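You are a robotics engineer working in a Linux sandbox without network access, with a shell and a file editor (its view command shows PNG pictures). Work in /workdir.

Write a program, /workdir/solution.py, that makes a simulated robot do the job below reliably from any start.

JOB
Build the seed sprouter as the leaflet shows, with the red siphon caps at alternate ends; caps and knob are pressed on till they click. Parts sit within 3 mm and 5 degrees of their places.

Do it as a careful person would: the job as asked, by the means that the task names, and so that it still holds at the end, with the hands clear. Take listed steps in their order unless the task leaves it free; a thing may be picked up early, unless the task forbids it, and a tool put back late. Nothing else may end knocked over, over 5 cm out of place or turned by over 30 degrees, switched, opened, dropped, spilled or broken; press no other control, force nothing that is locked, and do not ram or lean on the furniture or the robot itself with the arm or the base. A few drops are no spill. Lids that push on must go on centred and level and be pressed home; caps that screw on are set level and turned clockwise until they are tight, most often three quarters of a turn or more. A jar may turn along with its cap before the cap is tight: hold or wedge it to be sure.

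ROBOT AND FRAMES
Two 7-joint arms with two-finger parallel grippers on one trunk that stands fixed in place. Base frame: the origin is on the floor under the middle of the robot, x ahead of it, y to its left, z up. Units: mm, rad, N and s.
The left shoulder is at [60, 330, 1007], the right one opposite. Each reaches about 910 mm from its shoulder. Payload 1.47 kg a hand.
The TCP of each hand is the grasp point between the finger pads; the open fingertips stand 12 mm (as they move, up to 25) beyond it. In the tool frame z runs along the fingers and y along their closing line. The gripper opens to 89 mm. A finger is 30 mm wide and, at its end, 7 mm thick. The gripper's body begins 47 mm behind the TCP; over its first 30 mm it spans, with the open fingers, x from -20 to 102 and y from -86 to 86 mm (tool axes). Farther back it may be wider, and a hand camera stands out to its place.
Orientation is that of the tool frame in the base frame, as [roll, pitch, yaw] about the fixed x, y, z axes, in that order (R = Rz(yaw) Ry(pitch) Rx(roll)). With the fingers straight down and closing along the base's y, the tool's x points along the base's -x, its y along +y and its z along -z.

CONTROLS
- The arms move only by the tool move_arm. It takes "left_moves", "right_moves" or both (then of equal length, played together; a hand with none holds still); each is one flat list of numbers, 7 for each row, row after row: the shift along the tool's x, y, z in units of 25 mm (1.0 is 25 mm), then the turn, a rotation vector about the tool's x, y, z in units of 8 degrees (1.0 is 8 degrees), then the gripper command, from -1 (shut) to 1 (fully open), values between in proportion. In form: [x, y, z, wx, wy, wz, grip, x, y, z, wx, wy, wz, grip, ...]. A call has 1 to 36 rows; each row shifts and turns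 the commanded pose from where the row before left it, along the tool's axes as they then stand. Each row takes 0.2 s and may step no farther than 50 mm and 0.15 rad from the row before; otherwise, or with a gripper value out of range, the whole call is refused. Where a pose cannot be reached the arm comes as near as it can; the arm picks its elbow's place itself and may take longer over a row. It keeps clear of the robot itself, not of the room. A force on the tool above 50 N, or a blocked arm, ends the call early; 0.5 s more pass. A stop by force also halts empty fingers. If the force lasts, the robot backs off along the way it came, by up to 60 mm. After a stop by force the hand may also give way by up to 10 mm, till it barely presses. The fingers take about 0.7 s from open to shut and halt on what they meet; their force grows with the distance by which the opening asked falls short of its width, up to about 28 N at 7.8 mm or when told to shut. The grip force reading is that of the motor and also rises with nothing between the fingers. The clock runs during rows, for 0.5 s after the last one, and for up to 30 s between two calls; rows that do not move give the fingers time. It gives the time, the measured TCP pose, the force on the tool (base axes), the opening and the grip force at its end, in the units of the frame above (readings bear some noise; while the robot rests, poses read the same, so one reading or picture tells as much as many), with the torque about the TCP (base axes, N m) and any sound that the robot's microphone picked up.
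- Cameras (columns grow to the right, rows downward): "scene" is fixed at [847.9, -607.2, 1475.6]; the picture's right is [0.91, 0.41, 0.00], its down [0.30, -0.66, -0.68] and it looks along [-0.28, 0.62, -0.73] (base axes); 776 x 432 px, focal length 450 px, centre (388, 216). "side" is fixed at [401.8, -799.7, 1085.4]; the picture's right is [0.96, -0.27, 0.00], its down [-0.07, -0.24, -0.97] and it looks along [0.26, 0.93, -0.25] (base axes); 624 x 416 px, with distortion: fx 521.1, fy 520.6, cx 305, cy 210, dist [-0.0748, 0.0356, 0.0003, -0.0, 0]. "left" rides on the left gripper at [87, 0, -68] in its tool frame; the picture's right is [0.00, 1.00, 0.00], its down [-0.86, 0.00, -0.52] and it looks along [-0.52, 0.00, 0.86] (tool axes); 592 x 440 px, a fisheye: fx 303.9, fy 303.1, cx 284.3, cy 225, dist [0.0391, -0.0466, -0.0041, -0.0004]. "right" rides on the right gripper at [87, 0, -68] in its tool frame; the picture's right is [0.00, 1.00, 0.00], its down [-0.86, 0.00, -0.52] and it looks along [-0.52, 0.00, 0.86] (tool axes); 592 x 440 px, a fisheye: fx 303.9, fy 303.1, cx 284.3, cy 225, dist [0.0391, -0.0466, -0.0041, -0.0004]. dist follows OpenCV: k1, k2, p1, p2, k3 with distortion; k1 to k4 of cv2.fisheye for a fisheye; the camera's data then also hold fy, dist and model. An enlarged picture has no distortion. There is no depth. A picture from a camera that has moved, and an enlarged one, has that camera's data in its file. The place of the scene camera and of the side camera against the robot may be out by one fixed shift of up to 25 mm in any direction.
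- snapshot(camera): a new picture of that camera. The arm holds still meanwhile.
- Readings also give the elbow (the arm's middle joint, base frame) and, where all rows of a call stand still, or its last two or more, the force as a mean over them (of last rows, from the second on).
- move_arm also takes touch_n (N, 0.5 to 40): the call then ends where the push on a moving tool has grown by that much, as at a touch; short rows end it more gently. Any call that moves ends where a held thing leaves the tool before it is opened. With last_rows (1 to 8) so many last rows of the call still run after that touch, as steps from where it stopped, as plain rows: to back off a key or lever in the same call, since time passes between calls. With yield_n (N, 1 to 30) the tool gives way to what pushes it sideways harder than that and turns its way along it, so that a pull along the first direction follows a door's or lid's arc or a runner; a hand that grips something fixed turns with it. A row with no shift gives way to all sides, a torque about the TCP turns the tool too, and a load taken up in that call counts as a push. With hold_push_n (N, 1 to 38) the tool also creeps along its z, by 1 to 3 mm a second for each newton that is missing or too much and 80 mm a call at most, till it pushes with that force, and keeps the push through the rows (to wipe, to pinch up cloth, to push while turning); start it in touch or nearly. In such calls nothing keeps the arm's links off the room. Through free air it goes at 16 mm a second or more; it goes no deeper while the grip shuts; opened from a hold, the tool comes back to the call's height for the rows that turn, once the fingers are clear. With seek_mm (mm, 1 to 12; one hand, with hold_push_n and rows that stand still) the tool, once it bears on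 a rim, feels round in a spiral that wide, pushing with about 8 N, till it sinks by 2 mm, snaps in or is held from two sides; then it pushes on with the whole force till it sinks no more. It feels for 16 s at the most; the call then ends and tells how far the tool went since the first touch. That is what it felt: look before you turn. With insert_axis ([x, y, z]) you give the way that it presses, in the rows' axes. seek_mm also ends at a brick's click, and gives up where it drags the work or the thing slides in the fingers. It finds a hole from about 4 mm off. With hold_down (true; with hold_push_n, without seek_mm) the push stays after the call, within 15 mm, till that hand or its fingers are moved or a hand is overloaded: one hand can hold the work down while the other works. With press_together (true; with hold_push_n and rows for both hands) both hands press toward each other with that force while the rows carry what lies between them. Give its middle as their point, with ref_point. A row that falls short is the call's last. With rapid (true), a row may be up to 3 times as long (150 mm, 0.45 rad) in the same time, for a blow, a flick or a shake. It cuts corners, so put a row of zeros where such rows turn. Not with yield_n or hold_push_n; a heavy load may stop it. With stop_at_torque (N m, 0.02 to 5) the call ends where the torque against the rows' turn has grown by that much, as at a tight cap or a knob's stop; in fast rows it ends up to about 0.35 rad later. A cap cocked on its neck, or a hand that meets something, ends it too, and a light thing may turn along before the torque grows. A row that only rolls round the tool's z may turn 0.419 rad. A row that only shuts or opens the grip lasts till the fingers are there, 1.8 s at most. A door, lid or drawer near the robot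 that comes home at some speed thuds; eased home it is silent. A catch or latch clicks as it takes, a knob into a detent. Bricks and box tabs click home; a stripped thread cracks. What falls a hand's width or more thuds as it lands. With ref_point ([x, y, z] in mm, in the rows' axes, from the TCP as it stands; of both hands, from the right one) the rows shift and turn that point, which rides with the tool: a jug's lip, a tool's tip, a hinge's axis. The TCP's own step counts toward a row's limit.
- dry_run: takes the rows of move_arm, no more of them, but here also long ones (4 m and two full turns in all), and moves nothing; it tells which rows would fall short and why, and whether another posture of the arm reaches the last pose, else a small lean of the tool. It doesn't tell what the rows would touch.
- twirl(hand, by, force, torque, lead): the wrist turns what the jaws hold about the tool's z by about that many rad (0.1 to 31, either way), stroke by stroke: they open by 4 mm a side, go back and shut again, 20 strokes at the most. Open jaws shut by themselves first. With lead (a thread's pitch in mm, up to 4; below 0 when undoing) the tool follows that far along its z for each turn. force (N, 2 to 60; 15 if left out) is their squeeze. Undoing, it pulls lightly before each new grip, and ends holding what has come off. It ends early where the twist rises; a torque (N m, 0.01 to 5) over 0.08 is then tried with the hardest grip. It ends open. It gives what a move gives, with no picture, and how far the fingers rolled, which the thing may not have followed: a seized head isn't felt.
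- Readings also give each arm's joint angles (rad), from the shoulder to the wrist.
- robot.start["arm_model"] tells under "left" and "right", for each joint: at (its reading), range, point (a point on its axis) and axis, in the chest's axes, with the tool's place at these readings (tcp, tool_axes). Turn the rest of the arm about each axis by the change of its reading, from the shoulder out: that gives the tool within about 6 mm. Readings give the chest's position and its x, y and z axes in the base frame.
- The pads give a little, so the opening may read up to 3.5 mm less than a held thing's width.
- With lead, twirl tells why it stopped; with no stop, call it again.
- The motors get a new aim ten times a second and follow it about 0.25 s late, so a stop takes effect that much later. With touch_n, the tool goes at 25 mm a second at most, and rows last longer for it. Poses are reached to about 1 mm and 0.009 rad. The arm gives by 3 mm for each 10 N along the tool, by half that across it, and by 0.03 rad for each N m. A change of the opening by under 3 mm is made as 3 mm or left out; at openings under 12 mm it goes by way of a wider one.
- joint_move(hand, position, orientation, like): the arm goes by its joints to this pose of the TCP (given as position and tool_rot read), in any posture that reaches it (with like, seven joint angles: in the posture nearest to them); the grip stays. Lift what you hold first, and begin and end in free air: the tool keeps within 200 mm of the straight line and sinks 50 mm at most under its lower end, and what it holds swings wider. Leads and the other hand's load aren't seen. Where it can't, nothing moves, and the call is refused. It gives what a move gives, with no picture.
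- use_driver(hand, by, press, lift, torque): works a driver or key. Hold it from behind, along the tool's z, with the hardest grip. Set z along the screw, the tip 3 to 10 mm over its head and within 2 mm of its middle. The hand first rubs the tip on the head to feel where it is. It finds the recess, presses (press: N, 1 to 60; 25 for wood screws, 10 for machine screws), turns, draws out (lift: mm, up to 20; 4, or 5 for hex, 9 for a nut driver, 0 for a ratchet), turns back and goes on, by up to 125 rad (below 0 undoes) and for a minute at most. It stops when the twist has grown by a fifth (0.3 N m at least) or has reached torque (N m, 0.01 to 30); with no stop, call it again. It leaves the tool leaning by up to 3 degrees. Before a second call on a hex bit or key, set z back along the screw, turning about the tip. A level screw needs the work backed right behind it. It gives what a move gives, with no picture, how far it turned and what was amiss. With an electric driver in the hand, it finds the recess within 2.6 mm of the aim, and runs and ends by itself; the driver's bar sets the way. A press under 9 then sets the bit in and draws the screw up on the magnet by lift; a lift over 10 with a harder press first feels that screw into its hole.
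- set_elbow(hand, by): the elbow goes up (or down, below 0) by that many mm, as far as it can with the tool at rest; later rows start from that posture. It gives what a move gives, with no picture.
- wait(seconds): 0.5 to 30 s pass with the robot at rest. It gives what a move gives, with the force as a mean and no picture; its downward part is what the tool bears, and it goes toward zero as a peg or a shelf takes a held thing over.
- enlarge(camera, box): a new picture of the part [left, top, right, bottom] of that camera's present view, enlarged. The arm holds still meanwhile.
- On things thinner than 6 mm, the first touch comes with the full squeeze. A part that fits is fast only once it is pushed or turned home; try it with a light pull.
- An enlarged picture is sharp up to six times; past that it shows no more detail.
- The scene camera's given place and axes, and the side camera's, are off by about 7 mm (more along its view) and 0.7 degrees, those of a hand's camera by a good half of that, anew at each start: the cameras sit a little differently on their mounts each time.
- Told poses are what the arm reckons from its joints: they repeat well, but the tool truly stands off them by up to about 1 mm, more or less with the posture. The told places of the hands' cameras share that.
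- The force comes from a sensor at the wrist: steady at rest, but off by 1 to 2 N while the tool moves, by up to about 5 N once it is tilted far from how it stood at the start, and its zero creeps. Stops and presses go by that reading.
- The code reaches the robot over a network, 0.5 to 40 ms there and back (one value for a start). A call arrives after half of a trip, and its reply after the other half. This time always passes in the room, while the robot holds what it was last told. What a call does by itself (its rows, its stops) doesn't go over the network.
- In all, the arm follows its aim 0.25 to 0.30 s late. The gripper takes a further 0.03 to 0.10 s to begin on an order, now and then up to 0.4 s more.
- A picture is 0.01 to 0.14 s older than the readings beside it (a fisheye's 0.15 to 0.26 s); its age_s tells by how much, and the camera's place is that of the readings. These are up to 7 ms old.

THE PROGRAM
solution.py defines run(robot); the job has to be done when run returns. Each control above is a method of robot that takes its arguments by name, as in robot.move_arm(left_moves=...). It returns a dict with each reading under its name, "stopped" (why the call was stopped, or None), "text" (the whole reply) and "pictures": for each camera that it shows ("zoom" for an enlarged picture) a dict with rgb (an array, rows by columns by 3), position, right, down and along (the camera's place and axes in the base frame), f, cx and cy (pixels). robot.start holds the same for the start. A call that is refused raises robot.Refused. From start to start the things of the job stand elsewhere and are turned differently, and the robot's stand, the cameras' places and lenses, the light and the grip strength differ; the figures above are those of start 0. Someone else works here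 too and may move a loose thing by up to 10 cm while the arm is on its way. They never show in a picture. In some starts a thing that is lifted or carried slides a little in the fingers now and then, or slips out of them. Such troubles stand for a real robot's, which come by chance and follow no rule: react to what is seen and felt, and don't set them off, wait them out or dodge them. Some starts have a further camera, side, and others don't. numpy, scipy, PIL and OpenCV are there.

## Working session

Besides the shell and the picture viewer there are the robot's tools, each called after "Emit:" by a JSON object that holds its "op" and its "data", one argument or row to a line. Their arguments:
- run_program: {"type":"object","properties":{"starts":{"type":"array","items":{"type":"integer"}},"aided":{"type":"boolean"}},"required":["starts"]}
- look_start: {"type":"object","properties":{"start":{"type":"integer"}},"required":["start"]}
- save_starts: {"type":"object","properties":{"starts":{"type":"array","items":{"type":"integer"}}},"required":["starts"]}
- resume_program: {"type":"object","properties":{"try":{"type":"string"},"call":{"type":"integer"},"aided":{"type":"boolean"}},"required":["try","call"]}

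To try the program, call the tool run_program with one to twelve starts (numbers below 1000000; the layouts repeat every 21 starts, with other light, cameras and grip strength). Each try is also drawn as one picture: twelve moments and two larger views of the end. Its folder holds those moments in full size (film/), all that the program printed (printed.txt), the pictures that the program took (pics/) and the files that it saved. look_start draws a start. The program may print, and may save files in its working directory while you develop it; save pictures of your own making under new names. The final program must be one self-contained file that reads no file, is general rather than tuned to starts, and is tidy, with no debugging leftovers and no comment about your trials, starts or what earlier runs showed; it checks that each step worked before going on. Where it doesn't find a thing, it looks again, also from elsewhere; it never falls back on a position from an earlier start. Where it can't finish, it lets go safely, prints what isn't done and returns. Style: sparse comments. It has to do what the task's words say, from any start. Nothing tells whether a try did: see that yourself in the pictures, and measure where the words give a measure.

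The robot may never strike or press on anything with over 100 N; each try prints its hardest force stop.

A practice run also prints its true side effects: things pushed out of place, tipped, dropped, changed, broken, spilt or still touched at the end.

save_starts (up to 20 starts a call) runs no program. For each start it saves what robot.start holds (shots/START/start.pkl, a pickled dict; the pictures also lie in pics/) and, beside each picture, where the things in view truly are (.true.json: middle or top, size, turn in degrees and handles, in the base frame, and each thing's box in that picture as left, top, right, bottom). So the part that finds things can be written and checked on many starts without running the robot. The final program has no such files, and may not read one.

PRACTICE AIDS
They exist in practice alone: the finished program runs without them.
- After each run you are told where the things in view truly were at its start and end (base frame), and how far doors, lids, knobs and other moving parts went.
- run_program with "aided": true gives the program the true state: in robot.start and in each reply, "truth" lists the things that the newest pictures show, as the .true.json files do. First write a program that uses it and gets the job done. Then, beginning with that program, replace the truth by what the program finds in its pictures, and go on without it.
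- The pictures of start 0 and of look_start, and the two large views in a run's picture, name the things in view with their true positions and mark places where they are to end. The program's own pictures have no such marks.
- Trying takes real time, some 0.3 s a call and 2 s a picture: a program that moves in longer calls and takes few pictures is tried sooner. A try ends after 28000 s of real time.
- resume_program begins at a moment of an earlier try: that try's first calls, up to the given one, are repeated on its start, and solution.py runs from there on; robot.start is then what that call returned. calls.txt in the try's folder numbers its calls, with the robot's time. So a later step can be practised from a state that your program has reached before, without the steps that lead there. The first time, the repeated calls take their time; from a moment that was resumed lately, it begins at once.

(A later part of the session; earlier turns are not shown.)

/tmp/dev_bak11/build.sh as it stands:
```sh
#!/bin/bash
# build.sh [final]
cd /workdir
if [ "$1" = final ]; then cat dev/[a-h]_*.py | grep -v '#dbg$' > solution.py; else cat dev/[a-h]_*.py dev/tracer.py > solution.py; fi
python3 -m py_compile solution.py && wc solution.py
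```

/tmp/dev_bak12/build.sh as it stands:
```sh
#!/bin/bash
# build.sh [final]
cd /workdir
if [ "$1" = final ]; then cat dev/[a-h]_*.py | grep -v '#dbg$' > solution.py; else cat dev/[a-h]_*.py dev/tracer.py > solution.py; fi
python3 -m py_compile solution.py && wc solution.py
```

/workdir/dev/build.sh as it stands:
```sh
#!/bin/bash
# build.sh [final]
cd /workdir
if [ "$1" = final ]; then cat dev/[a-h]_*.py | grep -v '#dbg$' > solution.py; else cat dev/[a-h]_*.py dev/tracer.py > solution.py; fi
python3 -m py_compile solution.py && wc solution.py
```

```bash
cd /workdir; grep "tamped\|touch div\|TROUBLE" runs/071_start221/notes.txt | cut -c1-100; rm -rf /tmp/dev_bak13; cp -r dev /tmp/dev_bak13; cat dev/a_geom.py dev/b_shapes.py | grep -v '#dbg$'
```

```text
43 touch divider [0.0 0.3 15.4] [0.2 -0.1 0.1]
49 tamped -22 2 13.28 [0.0 0.0 0.6]
52 tamped 22 2 -2.10 [0.0 0.0 0.6]
55 tamped -22 14 -3.13 [-2.7 -0.9 9.9]
58 tamped -22 2 -2.40 [-0.3 -0.2 0.6]
61 tamped 22 2 -2.40 [0.1 -0.2 0.8]
"""Builds the seed sprouter: basin, three trays with cap and divider, tank, lid and knob."""
import contextlib
import copy
import functools
import itertools
from collections import Counter

import cv2
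import numpy as np
from scipy.ndimage import maximum_filter1d
from scipy.spatial.transform import Rotation

UP = np.array([0.0, 0.0, 1.0])
TURN = 2 * np.pi


def unit(v):
    return v / np.maximum(np.linalg.norm(v, axis=-1, keepdims=True), 1e-12)


def rot(v):
    return Rotation.from_rotvec(np.asarray(v, float)).as_matrix()


def rotvec(R):
    return Rotation.from_matrix(R[:3, :3]).as_rotvec()


def pose(p=(0, 0, 0), R=None):
    T = np.eye(4)
    T[:3, 3] = p
    if R is not None:
        T[:3, :3] = R
    return T


def flat(x, y, z, yaw=0.0):
    return pose((x, y, z), rot(UP * yaw))


def inv(T):
    return pose(-T[:3, :3].T @ T[:3, 3], T[:3, :3].T)


def apply(T, P):
    return np.asarray(P, float) @ T[:3, :3].T + T[:3, 3]


def nudge(d):
    return pose(d[:3], rot(d[3:]))


def offset(A, B):
    """The shift and turn from A to B, in A's axes."""
    D = inv(A) @ B
    return np.r_[D[:3, 3], rotvec(D)]


def shifted(T, v):
    return pose(T[:3, 3] + v, T[:3, :3])


def raised(T, h):
    return shifted(T, UP * h)


def at_height(T, z):
    return raised(T, z - T[2, 3])


def yaw_of(T):
    return np.arctan2(T[1, 0] - T[0, 1], T[0, 0] + T[1, 1])


def tilt_of(T):
    return np.degrees(np.arccos(np.clip(T[2, 2], -1, 1)))


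def wrap(a, period=TURN):
    return (a + period / 2) % period - period / 2


def hand_down(yaw, lean=0.0):
    """Tool axes with the fingers down; a positive lean raises the camera's side (degrees)."""
    return rot(UP * np.radians(yaw)) @ np.diag([-1.0, 1.0, -1.0]) @ rot((0, np.radians(lean), 0))


class Trouble(Exception):
    """A step did not go as planned."""


# Parts. Each has its origin in the middle of its underside, z up; a tray's post is at its +x end.

def outline(a, b, r, arcs, along_x, along_y):
    """Corner points of a rounded rectangle with half sizes a and b, anticlockwise."""
    centres = np.array([(1, 1), (-1, 1), (-1, -1), (1, -1), (1, 1)]) * (a - r, b - r)
    points = []
    for k in range(4):
        turns = (k + np.arange(arcs + 1) / max(arcs, 1)) * np.pi / 2
        arc = r * np.c_[np.cos(turns), np.sin(turns)]
        steps = along_y if k % 2 else along_x
        points += list(centres[k] + arc[:-1])
        points += [centres[k] + (centres[k + 1] - centres[k]) * i / steps + arc[-1] for i in range(steps)]
    return np.array(points)


def lofted(rings, arcs, along_x=0, along_y=0):
    """Edges of the surface through the rings (a, b, r, z, kind), listed from the bottom up and inward.

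    An edge is (start, end, normal of one face, normal of the other, sharp, within the outline).
    """
    V = np.array([np.c_[p, np.full(len(p), z)] for a, b, r, z, _ in rings
                  for p in [outline(a, b, r, arcs, along_x, along_y)]])
    W = np.roll(V, -1, axis=1)
    N = unit(np.cross(W[:-1] - V[:-1], V[1:] - V[:-1]))
    ends = np.broadcast_to(UP, V[:1].shape)
    N = np.concatenate([-ends, N, ends])
    edges = []
    for i, (*_, kind) in enumerate(rings):
        for j in range(V.shape[1]):
            if kind != "hidden":
                edges.append((V[i, j], W[i, j], N[i, j], N[i + 1, j], kind != "smooth", kind == "inner"))
            if i and kind != "inner" and "hidden" != kind and N[i, j] @ N[i, j - 1] < 0.9999:
                count = int(np.ceil(np.linalg.norm(V[i, j] - V[i - 1, j]) / 7))
                cuts = np.linspace(V[i - 1, j], V[i, j], count + 1)
                edges += [(p, q, N[i, j - 1], N[i, j], arcs == 0, False) for p, q in zip(cuts, cuts[1:])]
    return edges


def turned(profile, arcs):
    return lofted([(r, r, r, z, kind) for r, z, kind in profile], arcs)


def container(foot, height):
    return lofted([(68, 48, 8, foot, "sharp"), (68, 48, 8, height, "sharp"),
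                   (66.3, 46.3, 6.3, height, "inner"), (65, 45, 5, height - 1.3, "inner"),
                   (65, 45, 5, foot + 2, "hidden")], 3, 10, 7)


def lid_edges():
    edges = lofted([(68, 48, 8, 5, "sharp"), (68, 48, 8, 8, "sharp")], 3, 10, 7)
    for x in (-52, -46, -40, -34, 34, 40, 46, 52):
        for side in (-1, 1):
            for y in (-15, -5, 5):
                p = np.array([x + side * 1.0, y, 8.0])
                edges.append((p, p + (0, 10, 0), UP, np.array([-side * 0.01, 0, -1.0]), True, False))
    return edges


def finger_edges():
    """The outline of the open fingers in the tool frame, as the hand's camera sees it."""
    lines = [((15, 52.1, 8), (15, 52.1, -7), (0, 1, 0), (1, 0, 0)),
             ((13.8, 47.2, 11.7), (13.8, 51, 11.7), (0, 0, 1), (1, 0, 0)),
             ((10, 44.6, 10.8), (-10, 44.6, 10.8), (0, 0, 1), (0, -1, 0)),
             ((-14.6, 44.6, 6), (-14.6, 44.6, -22), (-1, 0, 0), (0, -1, 0))]
    edges = []
    for mirror in ((1, 1, 1), (1, -1, 1)):
        for a, b, n1, n2 in np.array(lines, float) * mirror:
            cuts = np.linspace(a, b, 6)
            edges += [(p, q, n1, n2, True, False) for p, q in zip(cuts, cuts[1:])]
    return edges


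OPEN, TIP, PAD = 88.8, 25.2, 14.0
LEANS = {lean: abs(lean) / 25 for lean in (0, 8, -8, 16, -16, 24, -24, 32, 40)}


class Shape:
    """A kind of part, lying one way up. Its grips are (x, y, fingertips' height, tool's yaw, room on the pads, cost)."""

    def __init__(self, name, colour, half, height, edges, grips=(), width=3.0, symmetry=2):
        self.name, self.colour, self.height = name, colour, height
        self.half = np.array([*half, height / 2])
        self.middle = UP * height / 2
        self.start, self.end, self.n1, self.n2, self.sharp, self.inner = map(np.array, zip(*edges))
        self.grips, self.width, self.leans = grips, width, LEANS
        self.opening = min(width + (12 if min(half) < 13 else 15), OPEN)
        self.turns = [flat(0, 0, 0, TURN * k / symmetry) for k in range(symmetry)]
        self.round = max(half) < 20
        self.kind, self.frame, self.ways = self, np.eye(4), [self]

    def toppled(self, degrees, grips, width, symmetry):
        """Adds the way the part lies when it is tipped about its y axis."""
        R = rot((0, np.radians(degrees), 0))
        low, high = (self.start @ R.T).min(0), (self.start @ R.T).max(0)
        frame = pose(-np.r_[(low + high)[:2] / 2, low[2]], R)
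        edges = zip(apply(frame, self.start), apply(frame, self.end), self.n1 @ R.T, self.n2 @ R.T, self.sharp, self.inner)
        shape = Shape(self.name, self.colour, (high - low)[:2] / 2, (high - low)[2], edges, grips, width, symmetry)
        shape.kind, shape.frame = self, frame
        self.ways.append(shape)
        return shape

    def box(self, T, margin=0.0):
        return T @ pose(self.middle), self.half + margin

    def corners(self, T):
        return apply(T, self.middle + self.half * list(itertools.product((-1, 1), repeat=3)))


def wall_grips(z, places):
    ends = [(x, y, z, yaw, 0, abs(y) / 30) for x in (-66.5, 66.5) for y in (0, -22, 22) for yaw in (90, 270)]
    return ends + [(x, y, z, yaw, 0, 0) for x in places for y in (-46.5, 46.5) for yaw in (0, 180)]


def pinches(z, room, yaws=(0,)):
    """Grips on a small part, with the middle of the pads or near one of their sides."""
    return [(d * np.cos(np.radians(yaw)), d * np.sin(np.radians(yaw)), z, yaw, room * (d == 0), abs(d) / 9)
            for d in (0, -9.5, 9.5) for yaw in yaws]


BASIN = Shape("drip basin", "white", (68, 48), 40, container(0, 40), wall_grips(22, (0,)))
TRAY = Shape("seed tray", "green", (68, 48), 38, container(5, 38), wall_grips(21, (-30, 30)), symmetry=1)
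TANK = Shape("water tank", "blue", (68, 48), 38, container(5, 38), wall_grips(21, (0,)))
LID = Shape("lid", "white", (68, 48), 8, lid_edges(), [(0, 0, 8.3, yaw, 8, 0) for yaw in range(0, 180, 30)], 8)
DIVIDER = Shape("divider", "white", (1.5, 44.5), 24,
                lofted([(0.95, 42.6, 0, 0, "sharp"), (1.5, 44.6, 0, 2, "smooth"),
                        (1.5, 44.6, 0, 22, "smooth"), (0.95, 42.6, 0, 24, "sharp")], 0, 2, 10),
                [(0, y, 11.5, 90, 0, abs(y) / 30) for y in (0, -18, 18)])
CAP = Shape("siphon cap", "red", (8, 8), 16, turned([(8, 0, "sharp"), (8, 14, "sharp"), (6, 16, "sharp")], 3),
            pinches(3, 6), 16, 24)
KNOB = Shape("knob", "green", (13, 13), 22,
             turned([(11.1, 0, "sharp"), (12.95, 11, "smooth"), (13, 18, "smooth"), (12, 19.8, "smooth"),
                     (5.4, 22, "smooth")], 8), pinches(4, 4), 26, 24)
CAP.toppled(180, pinches(3, 6), 16, 24)
CAP.toppled(90, pinches(1.5, 4, (0, 90, 180, 270)), 16, 1)
KNOB.toppled(180, pinches(3, 4), 26, 24)
KNOB.toppled(80, pinches(4, 4, (0, 180)), 26, 1)
FLAT_DIVIDER = DIVIDER.toppled(90, [(0, y, 0.2, 90, 0, 2.5 * (y == 0)) for y in (-28, 28, 0)], 24, 2)
FLAT_DIVIDER.leans = {8: 0, -8: 0, 16: 0.7, -16: 0.7}
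LID.leans = {lean: 5 * cost for lean, cost in LEANS.items()}
FINGERS = Shape("fingers", "black", (15, 52), 24, finger_edges())
BOARD = Shape("board", "wood", (150, 410), 16,
              lofted([(150, 410, 6, 0, "sharp"), (150, 410, 6, 16, "sharp")], 1, 12, 32))
CONTAINERS, STACKED = (BASIN, TRAY, TANK), (TRAY, TANK, LID)
POST = np.array([44.0, 0.0, 17.3])
FOOT, FLOOR, PIN_TOP = 5.0, 7.4, 19.0


def walls(shape, T):
    """Boxes for the walls of a container, or for the pin of the lid."""
    sides = [((x, 0, 19), (1.5, 48, 19)) for x in (-66.5, 66.5)] + [((0, y, 19), (68, 1.5, 19)) for y in (-46.5, 46.5)]
    pin = [((0, 0, PIN_TOP / 2), (4, 4, PIN_TOP / 2))]
    return [(T @ pose(centre), np.array(half)) for centre, half in (pin if shape is LID else sides)]


def tip_reach(gap):
    """How far the fingertips stand beyond the TCP."""
    return np.interp(gap, (25, 45, 65, 80, 89), (25.2, 23.9, 20.5, 16, 12))


def jaws(T, gap):
    """The box that the pads sweep as they shut."""
    return T @ pose(UP * (TIP - 20)), np.array([PAD, gap / 2, 20])


def hand_boxes(T, gap):
    """Boxes round what the hand's own camera sees of it."""
    tip = tip_reach(gap)
    parts = [((0, 0, -80), (34, 90, 35))]
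    for side in (-1, 1):
        parts += [((0, side * (gap / 2 + 4.2), tip - 21), (15.5, 3.8, 21.5)),
                  ((0, side * (gap / 2 + 7), tip - 29), (12, 6.5, 21.5)),
                  ((0, side * (gap / 2 + 28), tip - 62), (13, 28, 22))]
    return [(T @ pose(centre), np.array(half, float)) for centre, half in parts]
```

```bash
cd /workdir; cat dev/c_vision.py dev/d_survey.py | grep -v '#dbg$'
```

```text
# Pictures and the fitting of shapes to their edges.

def ramp(x, low, high):
    return np.clip((x - low) / (high - low), 0, 1)


def likeness(rgb, colour):
    """How well colours match a named one, from 0 to 1."""
    r, g, b = np.moveaxis(np.log(np.maximum(rgb, 0) + 8.0), -1, 0)
    if colour == "any":
        return np.ones_like(r)
    if colour == "green":
        return ramp(np.minimum(g - r, g - b), 0.06, 0.2)
    if colour == "blue":
        return ramp(np.minimum(b - r - 0.15, b - g), 0.05, 0.2)
    if colour == "red":
        return ramp(r - np.maximum(g, b), 0.55, 0.85)
    if colour == "pink":
        return ramp(r - g - np.abs(g - b), 0.08, 0.2)
    if colour == "wood":
        return ramp(r - b, 0.2, 0.33) * ramp(r - g, 0.0, 0.08) * ramp(r - g, 0.6, 0.45) * ramp(g - b, 0.05, 0.15)
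    if colour == "black":
        return ramp(np.maximum(np.maximum(r, g), b), 4.2, 3.9)
    spread = np.maximum(np.maximum(r, g), b) - np.minimum(np.minimum(r, g), b)
    return ramp(spread, 0.33, 0.18) * ramp(g, 3.6, 4.0)


def white_balance(rgb):
    """Gains that make the palest surfaces in a picture an even light grey."""
    logs = np.log(rgb.reshape(-1, 3)[::3] + 1.0)
    logs = logs[logs.max(1) < np.log(250)]
    pale = logs[logs[:, 2] > np.percentile(logs[:, 2], 75)]
    cast = pale - pale[:, 1:2]
    pale = pale[np.abs(cast - np.median(cast, 0)).max(1) < 0.12]
    return 160 / np.exp(pale.mean(0))


def camera_pose(picture):
    axes = np.array([picture["right"], picture["down"], picture["along"]], float).T
    return pose(picture["position"], Rotation.from_matrix(axes).as_matrix())


class View:
    """A picture with the pose of its camera (in the base frame, or in the tool's for a held thing)."""

    def __init__(self, picture, camera, hand=(), balance=1.0):
        self.picture, self.camera, self.hand = picture, camera, hand
        self.rgb = np.minimum(picture["rgb"] * balance, 255 * np.min(balance)).astype(np.float32)
        self.eye = camera[:3, 3]
        self.blurs = {}

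    def project(self, P):
        c = self.picture
        x, y, z = np.moveaxis((np.asarray(P, float) - self.eye) @ self.camera[:3, :3], -1, 0)
        if c.get("model") == "fisheye":
            r = np.hypot(x, y) + 1e-9
            t = np.minimum(np.arctan2(r, z), 1.3)
            scale = t * np.polyval([*c["dist"][::-1], 1], t * t) / r
        else:
            scale = 1 / np.maximum(z, 1e-3)
        return np.stack([c["cx"] - 0.5 + c["f"] * x * scale, c["cy"] - 0.5 + c.get("fy", c["f"]) * y * scale], -1)

    def shows(self, uv, border=2):
        h, w = self.rgb.shape[:2]
        return (uv > border).all(-1) & (uv < (w - 1 - border, h - 1 - border)).all(-1)

    def sample(self, uv, blur=0.0):
        blur = round(2 * blur) / 2
        if blur not in self.blurs:
            self.blurs[blur] = cv2.GaussianBlur(self.rgb, (0, 0), blur) if blur else self.rgb
        uv = np.clip(uv, -9, 9999).astype(np.float32)
        return cv2.remap(self.blurs[blur], uv[..., 0], uv[..., 1], cv2.INTER_LINEAR, borderMode=cv2.BORDER_REPLICATE)

    def hidden(self, P, boxes):
        """Whether one of the boxes (pose, half sizes) stands between the camera and each point."""
        out = np.zeros(P.shape[:-1], bool)
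        for T, half in boxes:
            eye = apply(inv(T), self.eye)
            ray = apply(inv(T), P) - eye
            ray = np.where(np.abs(ray) < 1e-9, 1e-9, ray)
            a, b = (-half - eye) / ray, (half - eye) / ray
            enter, leave = np.minimum(a, b).max(-1), np.maximum(a, b).min(-1)
            out |= (enter < leave) & (enter < 1) & (leave > 0)
        return out


def edge_clues(view, shape, T, reach, boxes):
    """Seeks steps in colour within reach (mm) of each visible edge.

    Gives how each edge moves with the pose, the steps' offsets (both in mm across the line of
    sight), the steps' weights, the size of a pixel, and which edges were used.
    """
    local = (shape.start + shape.end) / 2
    sight = unit(apply(inv(T), view.eye) - local)
    facing1, facing2 = (shape.n1 * sight).sum(1) > 0, (shape.n2 * sight).sum(1) > 0
    contour = facing1 != facing2
    P = apply(T, local)
    a, b = view.project(apply(T, shape.start)), view.project(apply(T, shape.end))
    used = (contour | (facing1 & shape.sharp)) & view.shows(a) & view.shows(b) & (np.linalg.norm(b - a, axis=1) > 0.7)
    used &= ~view.hidden(P, [*boxes, *view.hand])
    if reach > 7:
        used &= contour & ~shape.inner
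    index = np.flatnonzero(used)
    if not len(index):
        return np.zeros((0, 6)), np.zeros((0, 4)), np.zeros((0, 4)), np.zeros(0), index
    local, P, a, b = local[index], P[index], a[index], b[index]
    outer = (contour & ~shape.inner)[index]
    across = unit(b - a)[:, ::-1] * (1, -1)
    centre = view.project(P)
    grad = np.stack([((view.project(P + 0.1 * e) - centre) * across).sum(1) * 10 for e in T[:3, :3].T], 1)
    n1, n2 = shape.n1[index], shape.n2[index]
    outward = np.where(contour[index, None], n1 + n2, (n1 - n2) * np.where(n1[:, 2:] < n2[:, 2:], 1, -1))
    sign = np.where((grad * outward).sum(1) < 0, -1, 1)[:, None]
    pixel = 1 / np.linalg.norm(grad, axis=1)
    across, grad = across * sign, grad * sign * pixel[:, None]
    step = max(reach / np.median(pixel), 4.0) / 20
    blur = max(0.5, 0.7 * step)
    margin = int(np.ceil(2.0 * max(step, 1.0) / step))
    offsets = np.arange(-20 - margin, 21 + margin) * step
    spots = a[:, None] + (b - a)[:, None] * np.linspace(0.1, 0.9, 7)[:, None]
    uv = spots[:, :, None] + across[:, None, None] * offsets[:, None]
    profile = view.sample(uv.reshape(-1, len(offsets), 2), blur).reshape(len(index), 7, -1, 3).mean(1)
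    half = max(1, int(round(0.8 / step)))
    mid = np.arange(margin, margin + 41)
    slope = profile[:, mid + half] - profile[:, mid - half]
    change = np.linalg.norm(slope, axis=2)
    contrast = change / (np.linalg.norm(profile[:, mid], axis=2) + 40)
    match = likeness(profile, shape.colour)
    inside, outside = match[:, mid - margin], match[:, mid + margin]
    if shape.round:
        deeper = offsets[mid] - shape.half[0] / 10 / pixel[:, None]
        deeper = view.sample(centre[:, None] + across[:, None] * deeper[..., None], blur)
        inside = np.maximum(inside, likeness(deeper, shape.colour))
    lit_from_above = np.where(slope.sum(2) < 0, 1.0, 0.4)
    gate = np.where(outer[:, None], inside * (1 - outside * (0.85 if reach > 7 else 0.6)),
                    np.minimum(inside, outside) * lit_from_above)
    low, top, high = change[:, :-2], change[:, 1:-1], change[:, 2:]
    peak = (top > low) & (top >= high)
    shift = np.where(peak, 0.5 * (low - high) / np.minimum(low - 2 * top + high, -1e-6), 0)
    weight = peak * (gate * contrast ** 2 / (contrast ** 2 + 0.06 ** 2))[:, 1:-1]
    where = (offsets[mid[1:-1]] + shift * step) * pixel[:, None]
    best = np.argsort(-weight, axis=1)[:, :4]
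    where, weight = np.take_along_axis(where, best, 1), np.take_along_axis(weight, best, 1)
    return np.c_[grad, np.cross(local, grad)], where, weight, pixel, index


def spread(shift, height, tilt, turn):
    """Confidence in a pose from its uncertainties in mm and degrees, as an inverse covariance."""
    return np.diag(1 / np.r_[shift, shift, height, np.radians([tilt, tilt, turn])] ** 2)


def seen_from(T, trust):
    """The confidence in a part's pose, given that in the pose of a frame in which the part is at T."""
    R, p = T[:3, :3], T[:3, 3]
    carry = np.block([[R, np.cross(p, R.T).T], [0 * R, R]])
    return carry.T @ trust @ carry


class Fit:
    """The pose at which a shape's edges best match those in the views, starting from a guess."""

    def __init__(self, views, shape, guess, trust, reaches, boxes=(), start=None, tries=60):
        random = np.random.default_rng(0)
        self.shape, self.pose = shape, guess if start is None else start
        for stage, reach in enumerate(reaches, 1):
            clues = [edge_clues(view, shape, self.pose, reach, boxes) for view in views]
            J, where, weight, pixel, self.edges = map(np.concatenate, zip(*clues))
            before = offset(guess, self.pose)
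            room = np.linalg.inv(J.T @ J / max(len(J), 1) * (4 / reach) ** 2 + trust)
            d = random.standard_normal((1 if stage == len(reaches) else tries, 6)) @ np.linalg.cholesky(room).T
            d *= np.linspace(0, 1.2, len(d))[:, None]
            for share in (0.25, 0.18, 0.13, 0.1, 0.08, 0.08):
                sigma = np.maximum(share * reach, 0.6 * pixel)
                miss = where - (d @ J.T)[..., None]
                odds = weight * np.exp(-0.5 * (miss / sigma[:, None]) ** 2)
                total = odds.sum(2)
                miss = (odds * miss).sum(2) / (total + 1e-9)
                support = total / (total + 0.15)
                w = support / (1.5 * sigma) ** 2
                info = J.T @ (J * w[..., None])
                pull = (w * miss) @ J - (before + d) @ trust
                d = d + np.linalg.solve(info + trust, pull[..., None])[..., 0]
            merit = np.log1p(odds.max(2) / 0.15).sum(1) - ((before + d) @ trust * (before + d)).sum(1)
            best = np.argmax(merit)
            self.pose = self.pose @ nudge(d[best])
        self.count = len(self.edges)
        self.info, self.miss, self.support, self.merit = info[best], miss[best], support[best], merit[best]
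        self.score = self.support.sum() / max(self.count, 20 * len(views) ** 0.5)


# Finding the parts in pictures taken from above.

CELL = 2.0
CLOSE = (12, 8, 5, 3, 1.5, 1.2)
GRID = np.dstack(np.meshgrid(np.arange(430, 961, CELL), np.arange(-640, 900, CELL), indexing="ij"))


def plan_views(views, z, boxes, stride=1):
    """The pictures laid out on the plane at height z, and how far each can be trusted there."""
    grid = GRID[::stride, ::stride]
    P = np.dstack([grid, np.full(grid.shape[:2], z)]).astype(np.float32)
    for view in views:
        coarse = P[::3, ::3]
        sight = unit(coarse - view.eye)
        seen = (sight @ view.camera[:3, 2] > 0.58) & ~view.hidden(coarse, [*boxes, *view.hand])
        trust = cv2.resize(seen * np.clip(-sight[..., 2], 0, 1) ** 4, P.shape[1::-1])
        uv = view.project(P)
        yield view.sample(uv), trust * view.shows(uv)


def colour_map(views, colour, z, boxes=(), stride=1):
    total = weight = 0
    for rgb, trust in plan_views(views, z, boxes, stride):
        total, weight = total + likeness(rgb, colour) * trust, weight + trust
    return (total / (weight + 1e-3)).astype(np.float32)


def footprint(T, half, margin=0.0):
    return (np.abs((GRID - T[:2, 3]) @ rot(UP * yaw_of(T))[:2, :2]) < np.add(half[:2], margin)).all(-1)


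def match_rectangle(image, half, border, yaws, cell=CELL, penalty=0.6):
    """For each cell, how well a filled rectangle with an empty border fits there, and at which turn."""
    n = int((np.hypot(*half) + border) / cell) + 2
    xy = np.dstack(np.mgrid[-n:n + 1, -n:n + 1]) * cell
    scores = []
    for yaw in yaws:
        outside = (np.abs(xy @ rot(UP * yaw)[:2, :2]) - half).max(-1)
        inner, ring = outside < 0, (outside > border / 3) & (outside < border)
        kernel = inner / inner.sum() - penalty * ring / ring.sum()
        scores.append(cv2.filter2D(image, -1, kernel.astype(np.float32), borderType=cv2.BORDER_CONSTANT))
    return np.max(scores, 0), np.asarray(yaws)[np.argmax(scores, 0)]


def rectangles(image, half, border, z, count, least, stride=2, penalty=0.6):
    image = image.copy()
    found = []
    for _ in range(count):
        score, yaw = match_rectangle(image[::stride, ::stride], half, border, np.radians(np.arange(0, 180, 5)),
                                     CELL * stride, penalty)
        for T in found:
            score[footprint(T, half, min(half) + 4)[::stride, ::stride]] = 0
        cell = np.unravel_index(np.argmax(score), score.shape)
        if score[cell] < least:
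            break
        found.append(flat(*GRID[::stride, ::stride][cell], z, yaw[cell]))
        image[footprint(found[-1], half, 4)] = 0
    return found


def find_board(views):
    """The pose of the board's underside, with x across it and away from the robot."""
    best = (-1, None)
    for z in np.arange(690, 830, 10):
        wood = colour_map(views, "wood", z, stride=3)
        score, yaw = match_rectangle(wood, BOARD.half[:2], 24, np.radians(np.arange(-8, 9, 2)), 3 * CELL, 1.0)
        cell = np.unravel_index(np.argmax(score), score.shape)
        if score[cell] > best[0]:
            best = score[cell], flat(*GRID[::3, ::3][cell], z - BOARD.height, yaw[cell])
    fit = Fit(views, BOARD, best[1], spread(15, 15, 0.05, 2), (20, 12, 8, 8))
    if fit.score < 0.25:
        raise Trouble("the board is not in sight")
    return flat(*fit.pose[:3, 3], yaw_of(fit.pose))


def leaned(shape, T, lean, lever):
    """The pose of a part that is tipped by a rotation vector about a point that far from its middle."""
    return T @ pose(shape.middle + UP * lever * np.linalg.norm(lean), rot(lean)) @ pose(-shape.middle)


def fit_leaning(views, shape, guess, boxes=(), reaches=(14, 9, 6, 4, 3)):
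    """Fits a part that may be leaning on something; a poor fit is tried again crosswise, from each of its corners."""

    def best(guesses, angles):
        leans = [(0, 0, 0), *(np.radians(angle) * side * axis for angle in angles for side in (-1, 1) for axis in np.eye(3)[:2])]
        fits = (Fit(views, shape, T, spread(15, 8, 10, 12), reaches, boxes, leaned(shape, T, lean, 25), 20)
                for T in guesses for lean in leans)
        return max(fits, key=lambda fit: fit.merit)

    fit = best([guess], [12])
    if 0.17 < fit.score < 0.43 and shape.half[0] > 20:
        for _ in range(2):
            crosswise = [fit.pose @ flat(x, y, 0, np.pi / 2) for x in (-20, 20) for y in (-20, 20)]
            fit = max(fit, best(crosswise, []), key=lambda fit: fit.merit)
        fit = max(fit, best([fit.pose, guess], [14, 28]), key=lambda fit: fit.merit)
    return fit


def find_stack(views, shape, last):
    """The pose of the stack's top part, near where it last stood and turned about the same way; unchanged if it is covered."""
    z = last[2, 3]
    image = colour_map(views, shape.colour, z + 0.8 * shape.height) * footprint(last, shape.half, 130)
    guesses = [last, *rectangles(image, shape.half[:2], 16, z, 2, 0.2)]
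    fit = max((Fit(views, shape, T, spread(12, 1.5, 0.5, 8), (14, 9, 6, 4, 3)) for T in guesses), key=lambda fit: fit.score)
    if fit.score < 0.3:
        return last
    return flat(*fit.pose[:2, 3], z, yaw_of(last) + wrap(yaw_of(fit.pose) - yaw_of(last), np.pi))


def find_cloth(views, board):
    """The cells off the board that a checked cloth covers."""
    checks = (colour_map(views, "pink", board[2, 3] + 20) > 0.4) & ~footprint(board, BOARD.half, 10)
    checks &= cv2.blur(checks.astype(np.float32), (35, 35)) > 0.12
    return cv2.morphologyEx(checks.astype(np.uint8), cv2.MORPH_CLOSE, cv2.getStructuringElement(cv2.MORPH_ELLIPSE, (19, 19))) > 0


def blobs(views, shape, z, boxes, free):
    """Places where something of a small part's colour and size shows, the best first."""
    found = []
    size = np.pi * shape.half[0] ** 2 / CELL ** 2
    for rgb, trust in plan_views(views, z + 4, boxes):
        mask = (likeness(rgb, shape.colour) > 0.5) & (trust > 0.15)
        count, _, stats, centres = cv2.connectedComponentsWithStats(mask.astype(np.uint8))
        for (*_, area), (column, row) in zip(stats[1:], centres[1:]):
            cell = int(round(row)), int(round(column))
            if 0.15 * size < area < 3.5 * size and free[cell]:
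                found.append((min(area / size, 1) * trust[cell], GRID[cell]))
    places = []
    for _, xy in sorted(found, key=lambda item: -item[0]):
        if all(np.linalg.norm(xy - other) > 1.7 * shape.half[0] for other in places):
            places.append(xy)
    return [flat(*xy, z + 4 - shape.height / 2) for xy in places]


def seek(views, shape, z, free, boxes, count):
    """Fits of a shape to the things of its colour and size that rest in the free cells at about a height."""
    if shape.round:
        fits = [Fit(views, shape, T, spread(8, 10, 1, 1), (10, 8, 4, 3), boxes) for T in blobs(views, shape, z, boxes, free)]
    elif shape is DIVIDER:
        guesses = rectangles(colour_map(views, "white", z + 24, boxes) * free, (2.5, 44), 14, z, count + 1, 0.15, 1, 0.8)
        fits = [Fit(views, shape, T, spread(6, 2, 2, 5), (6, 4, 3), boxes) for T in guesses]
    else:
        image = colour_map(views, shape.colour, z + 0.6 * shape.height, boxes) * free
        guesses = rectangles(image, shape.half[:2], min(16, shape.half[0]), z, count + 1, 0.35, 1 + (shape in STACKED))
        fits = [fit_leaning(views, shape, T, boxes) for T in guesses]
    return [fit for fit in fits if free[footprint(fit.pose, (CELL, CELL))].any()]


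def find_parts(views, board, cloth, wanted, stack):
    """Fits of the loose parts on the board and the table, the likeliest of each kind first."""
    z = board[2, 3] + BOARD.height
    boxes = [stack] if stack else []
    free = ~footprint(board @ pose((BOARD.half[0] + 115, 0, 0)), (100, 200))
    if stack:
        free &= ~footprint(*stack, 6)
    found = []

    def keep(fits, least):
        for fit in sorted(fits, key=lambda fit: -fit.score):
            others = [other for other in found if other.shape.kind is fit.shape.kind]
            apart = all(np.linalg.norm(fit.pose[:2, 3] - other.pose[:2, 3]) > 12 for other in others)
            if fit.score > least and apart and len(others) < wanted[fit.shape.kind] + 3 * (fit.shape.half[0] < 20):
                found.append(fit)

    for shape in (TRAY, TANK):
        keep(seek(views, shape, z, free, boxes, wanted[shape]) if wanted[shape] else [], 0.2)
    white = colour_map(views, "white", z + 12, boxes) * free * footprint(board, BOARD.half, -3)
    keep([max((fit_leaning(views, shape, T, boxes) for shape in (BASIN, LID)), key=lambda fit: fit.score)
          for T in rectangles(white, LID.half[:2], 16, z, 3, 0.3)], 0.3)
    large = found.copy()

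    def seek_small(shape, region, count=1):
        # What has fallen into a part of another colour shows there, too.
        solid = [fit for fit in large if fit.shape.colour == shape.colour or shape is DIVIDER]
        region = region & free & ~np.any([footprint(fit.pose, fit.shape.half, 5) for fit in solid], 0)
        hiding = boxes + [fit.shape.box(fit.pose, 4 * (fit.shape is not LID)) for fit in solid]
        hiding += [box for fit in large for box in walls(fit.shape, fit.pose)]
        return seek(views, shape, z, region, hiding, count) if wanted[shape.kind] else []

    keep(seek_small(DIVIDER, footprint(board, BOARD.half, -25), wanted[DIVIDER])
         + seek_small(FLAT_DIVIDER, footprint(board, BOARD.half, -3)), 0.18)
    keep(seek_small(CAP, ~cloth), 0.1)
    keep(seek_small(KNOB, free), 0.1)
    return found


def find_fallen(views, kind, top, z, boxes):
    """The fit of a part that has fallen onto the stack, if there is one."""
    free = footprint(top, BASIN.half, 60 if kind in STACKED else -4)
    fits = [fit for shape in kind.ways[:1 if kind.round else None] for fit in seek(views, shape, z, free, boxes, 0)]
    if kind is DIVIDER:
        propped = [leaned(DIVIDER, at_height(fit.pose, z), (angle, 0, 0), 40)
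                   for fit in fits if fit.shape is DIVIDER for angle in np.radians([-22, 22])]
        fits += [Fit(views, DIVIDER, T, spread(6, 4, 4, 5), (8, 6, 4, 3), boxes) for T in propped]
    if kind is CAP:
        fits += seek(views, CAP, top[2, 3] + TRAY.height, footprint(top, TRAY.half, 6) & ~free, boxes, 0)
    fits = [fit for fit in fits if fit.score > (0.3 if kind in STACKED else 0.22) and fit.pose[2, 3] > z - 16]
    return sorted(fits, key=lambda fit: fit.score)[-1:]


def find_on_lid(view, lid, boxes):
    """The fit of a divider that has fallen onto the loose lid, if there is one; only its edges show there."""
    guesses = itertools.product(range(-80, 81, 16), range(-60, 61, 15), [LID.height], np.radians(range(0, 180, 30)))
    fits = [Fit([view], FLAT_DIVIDER, lid @ flat(*guess), spread(12, 2, 4, 15), (12, 7, 4, 2, 1.2), boxes, tries=30)
            for guess in guesses]
    fits = [fit for fit in fits if fit.score > 0.55 and fit.count > 32
            and (np.abs(offset(lid, fit.pose)[:2]) < LID.half[:2] + 20).all()]
    return sorted(fits, key=lambda fit: fit.merit)[-1:]


def fit_round(view, kind, xy, ground, doubt, boxes):
    """Fits a cap or knob that stands upright, stands on its head or lies on its side."""
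    upright, inverted, lying = kind.ways
    fits = [Fit([view], shape, flat(*xy, ground), spread(8, doubt, 0.5, 0.5), CLOSE, boxes) for shape in (upright, inverted)]
    turns = np.linspace(0, TURN, 16, endpoint=False)
    circle = np.c_[np.cos(turns), np.sin(turns), 0 * turns]
    hole, rim = (np.median(view.sample(view.project(apply(fits[1].pose, circle * r + UP * kind.height))[None], 1).max(2))
                 for r in (2, 0.55 * kind.half[0] + 2))
    sides = [Fit([view], lying, flat(*xy, ground, yaw), spread(8, doubt, 2, 15), CLOSE, boxes, tries=30) for yaw in turns]
    if max(fit.merit for fit in sides) > max(fit.merit for fit in fits):
        return max(sides, key=lambda fit: fit.merit)
    return fits[int(hole < 0.65 * rim)]


def post_end(view, T):
    """How much more the tray's +x end looks like the post than the other end: a bright top, dark beside it."""
    turns = np.linspace(0, TURN, 16, endpoint=False)
    circle = np.c_[np.cos(turns), np.sin(turns), 0 * turns]
    spots = np.array([(x, y, 0) for x in np.arange(-2, 2.1, 0.5) for y in np.arange(-2, 2.1, 0.5)])
    marks = []
    for end in (1, -1):
        centres = POST * (end, 1, 1) + spots[:, None]
        top, *rings = (np.log(view.sample(view.project(apply(T, centres + r * circle)), 0.5)[..., 1] + 8)
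                       for r in (1.8, 3.6, 4.2, 4.8))
        drop = top - np.min(rings, 0)
        marks.append(np.median(np.minimum(drop[:, :8], drop[:, 8:]), 1).max())
    return marks[0] - marks[1]
```

```bash
cd /workdir; dev/build.sh final; grep -n "note(\|DEG\|#dbg\|print(" solution.py; python3 -m pyflakes solution.py 2>&1 | head; awk 'length>135' solution.py | wc -l; cat dev/judge.py; cp solution.py /tmp/final_v1.py
```

```text
 1824 11592 89728 solution.py
484:def footprint(T, half, margin=0.0):
508:            score[footprint(T, half, min(half) + 4)[::stride, ::stride]] = 0
513:        image[footprint(found[-1], half, 4)] = 0
558:    image = colour_map(views, shape.colour, z + 0.8 * shape.height) * footprint(last, shape.half, 130)
568:    checks = (colour_map(views, "pink", board[2, 3] + 20) > 0.4) & ~footprint(board, BOARD.half, 10)
602:    return [fit for fit in fits if free[footprint(fit.pose, (CELL, CELL))].any()]
609:    free = ~footprint(board @ pose((BOARD.half[0] + 115, 0, 0)), (100, 200))
611:        free &= ~footprint(*stack, 6)
623:    white = colour_map(views, "white", z + 12, boxes) * free * footprint(board, BOARD.half, -3)
631:        region = region & free & ~np.any([footprint(fit.pose, fit.shape.half, 5) for fit in solid], 0)
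636:    keep(seek_small(DIVIDER, footprint(board, BOARD.half, -25), wanted[DIVIDER])
637:         + seek_small(FLAT_DIVIDER, footprint(board, BOARD.half, -3)), 0.18)
645:    free = footprint(top, BASIN.half, 60 if kind in STACKED else -4)
652:        fits += seek(views, CAP, top[2, 3] + TRAY.height, footprint(top, TRAY.half, 6) & ~free, boxes, 0)
1812:                    print(f"Stopped, as {trouble}. Not fitted: {left}.")
python3.13: No module named pyflakes
0
"judge.py globs: checks the true end state of aided runs, and lists troubles"
import sys,glob,pickle,re,numpy as np
for g in sys.argv[1:]:
  for d in sorted(glob.glob('/workdir/runs/'+g)):
    N=open(d+'/notes.txt').read().split('\n')
    tr=[l[:70] for l in N if re.search('TROUBLE|CRASH|RETRY|REFUSED|drag|offered|thud',l)]
    chk=[l for l in N if ' check ' in l]
    print(d.split('/')[-1],'slid',sum('SLID' in l for l in N),'checks',len(chk),'|',' ; '.join(tr))
```

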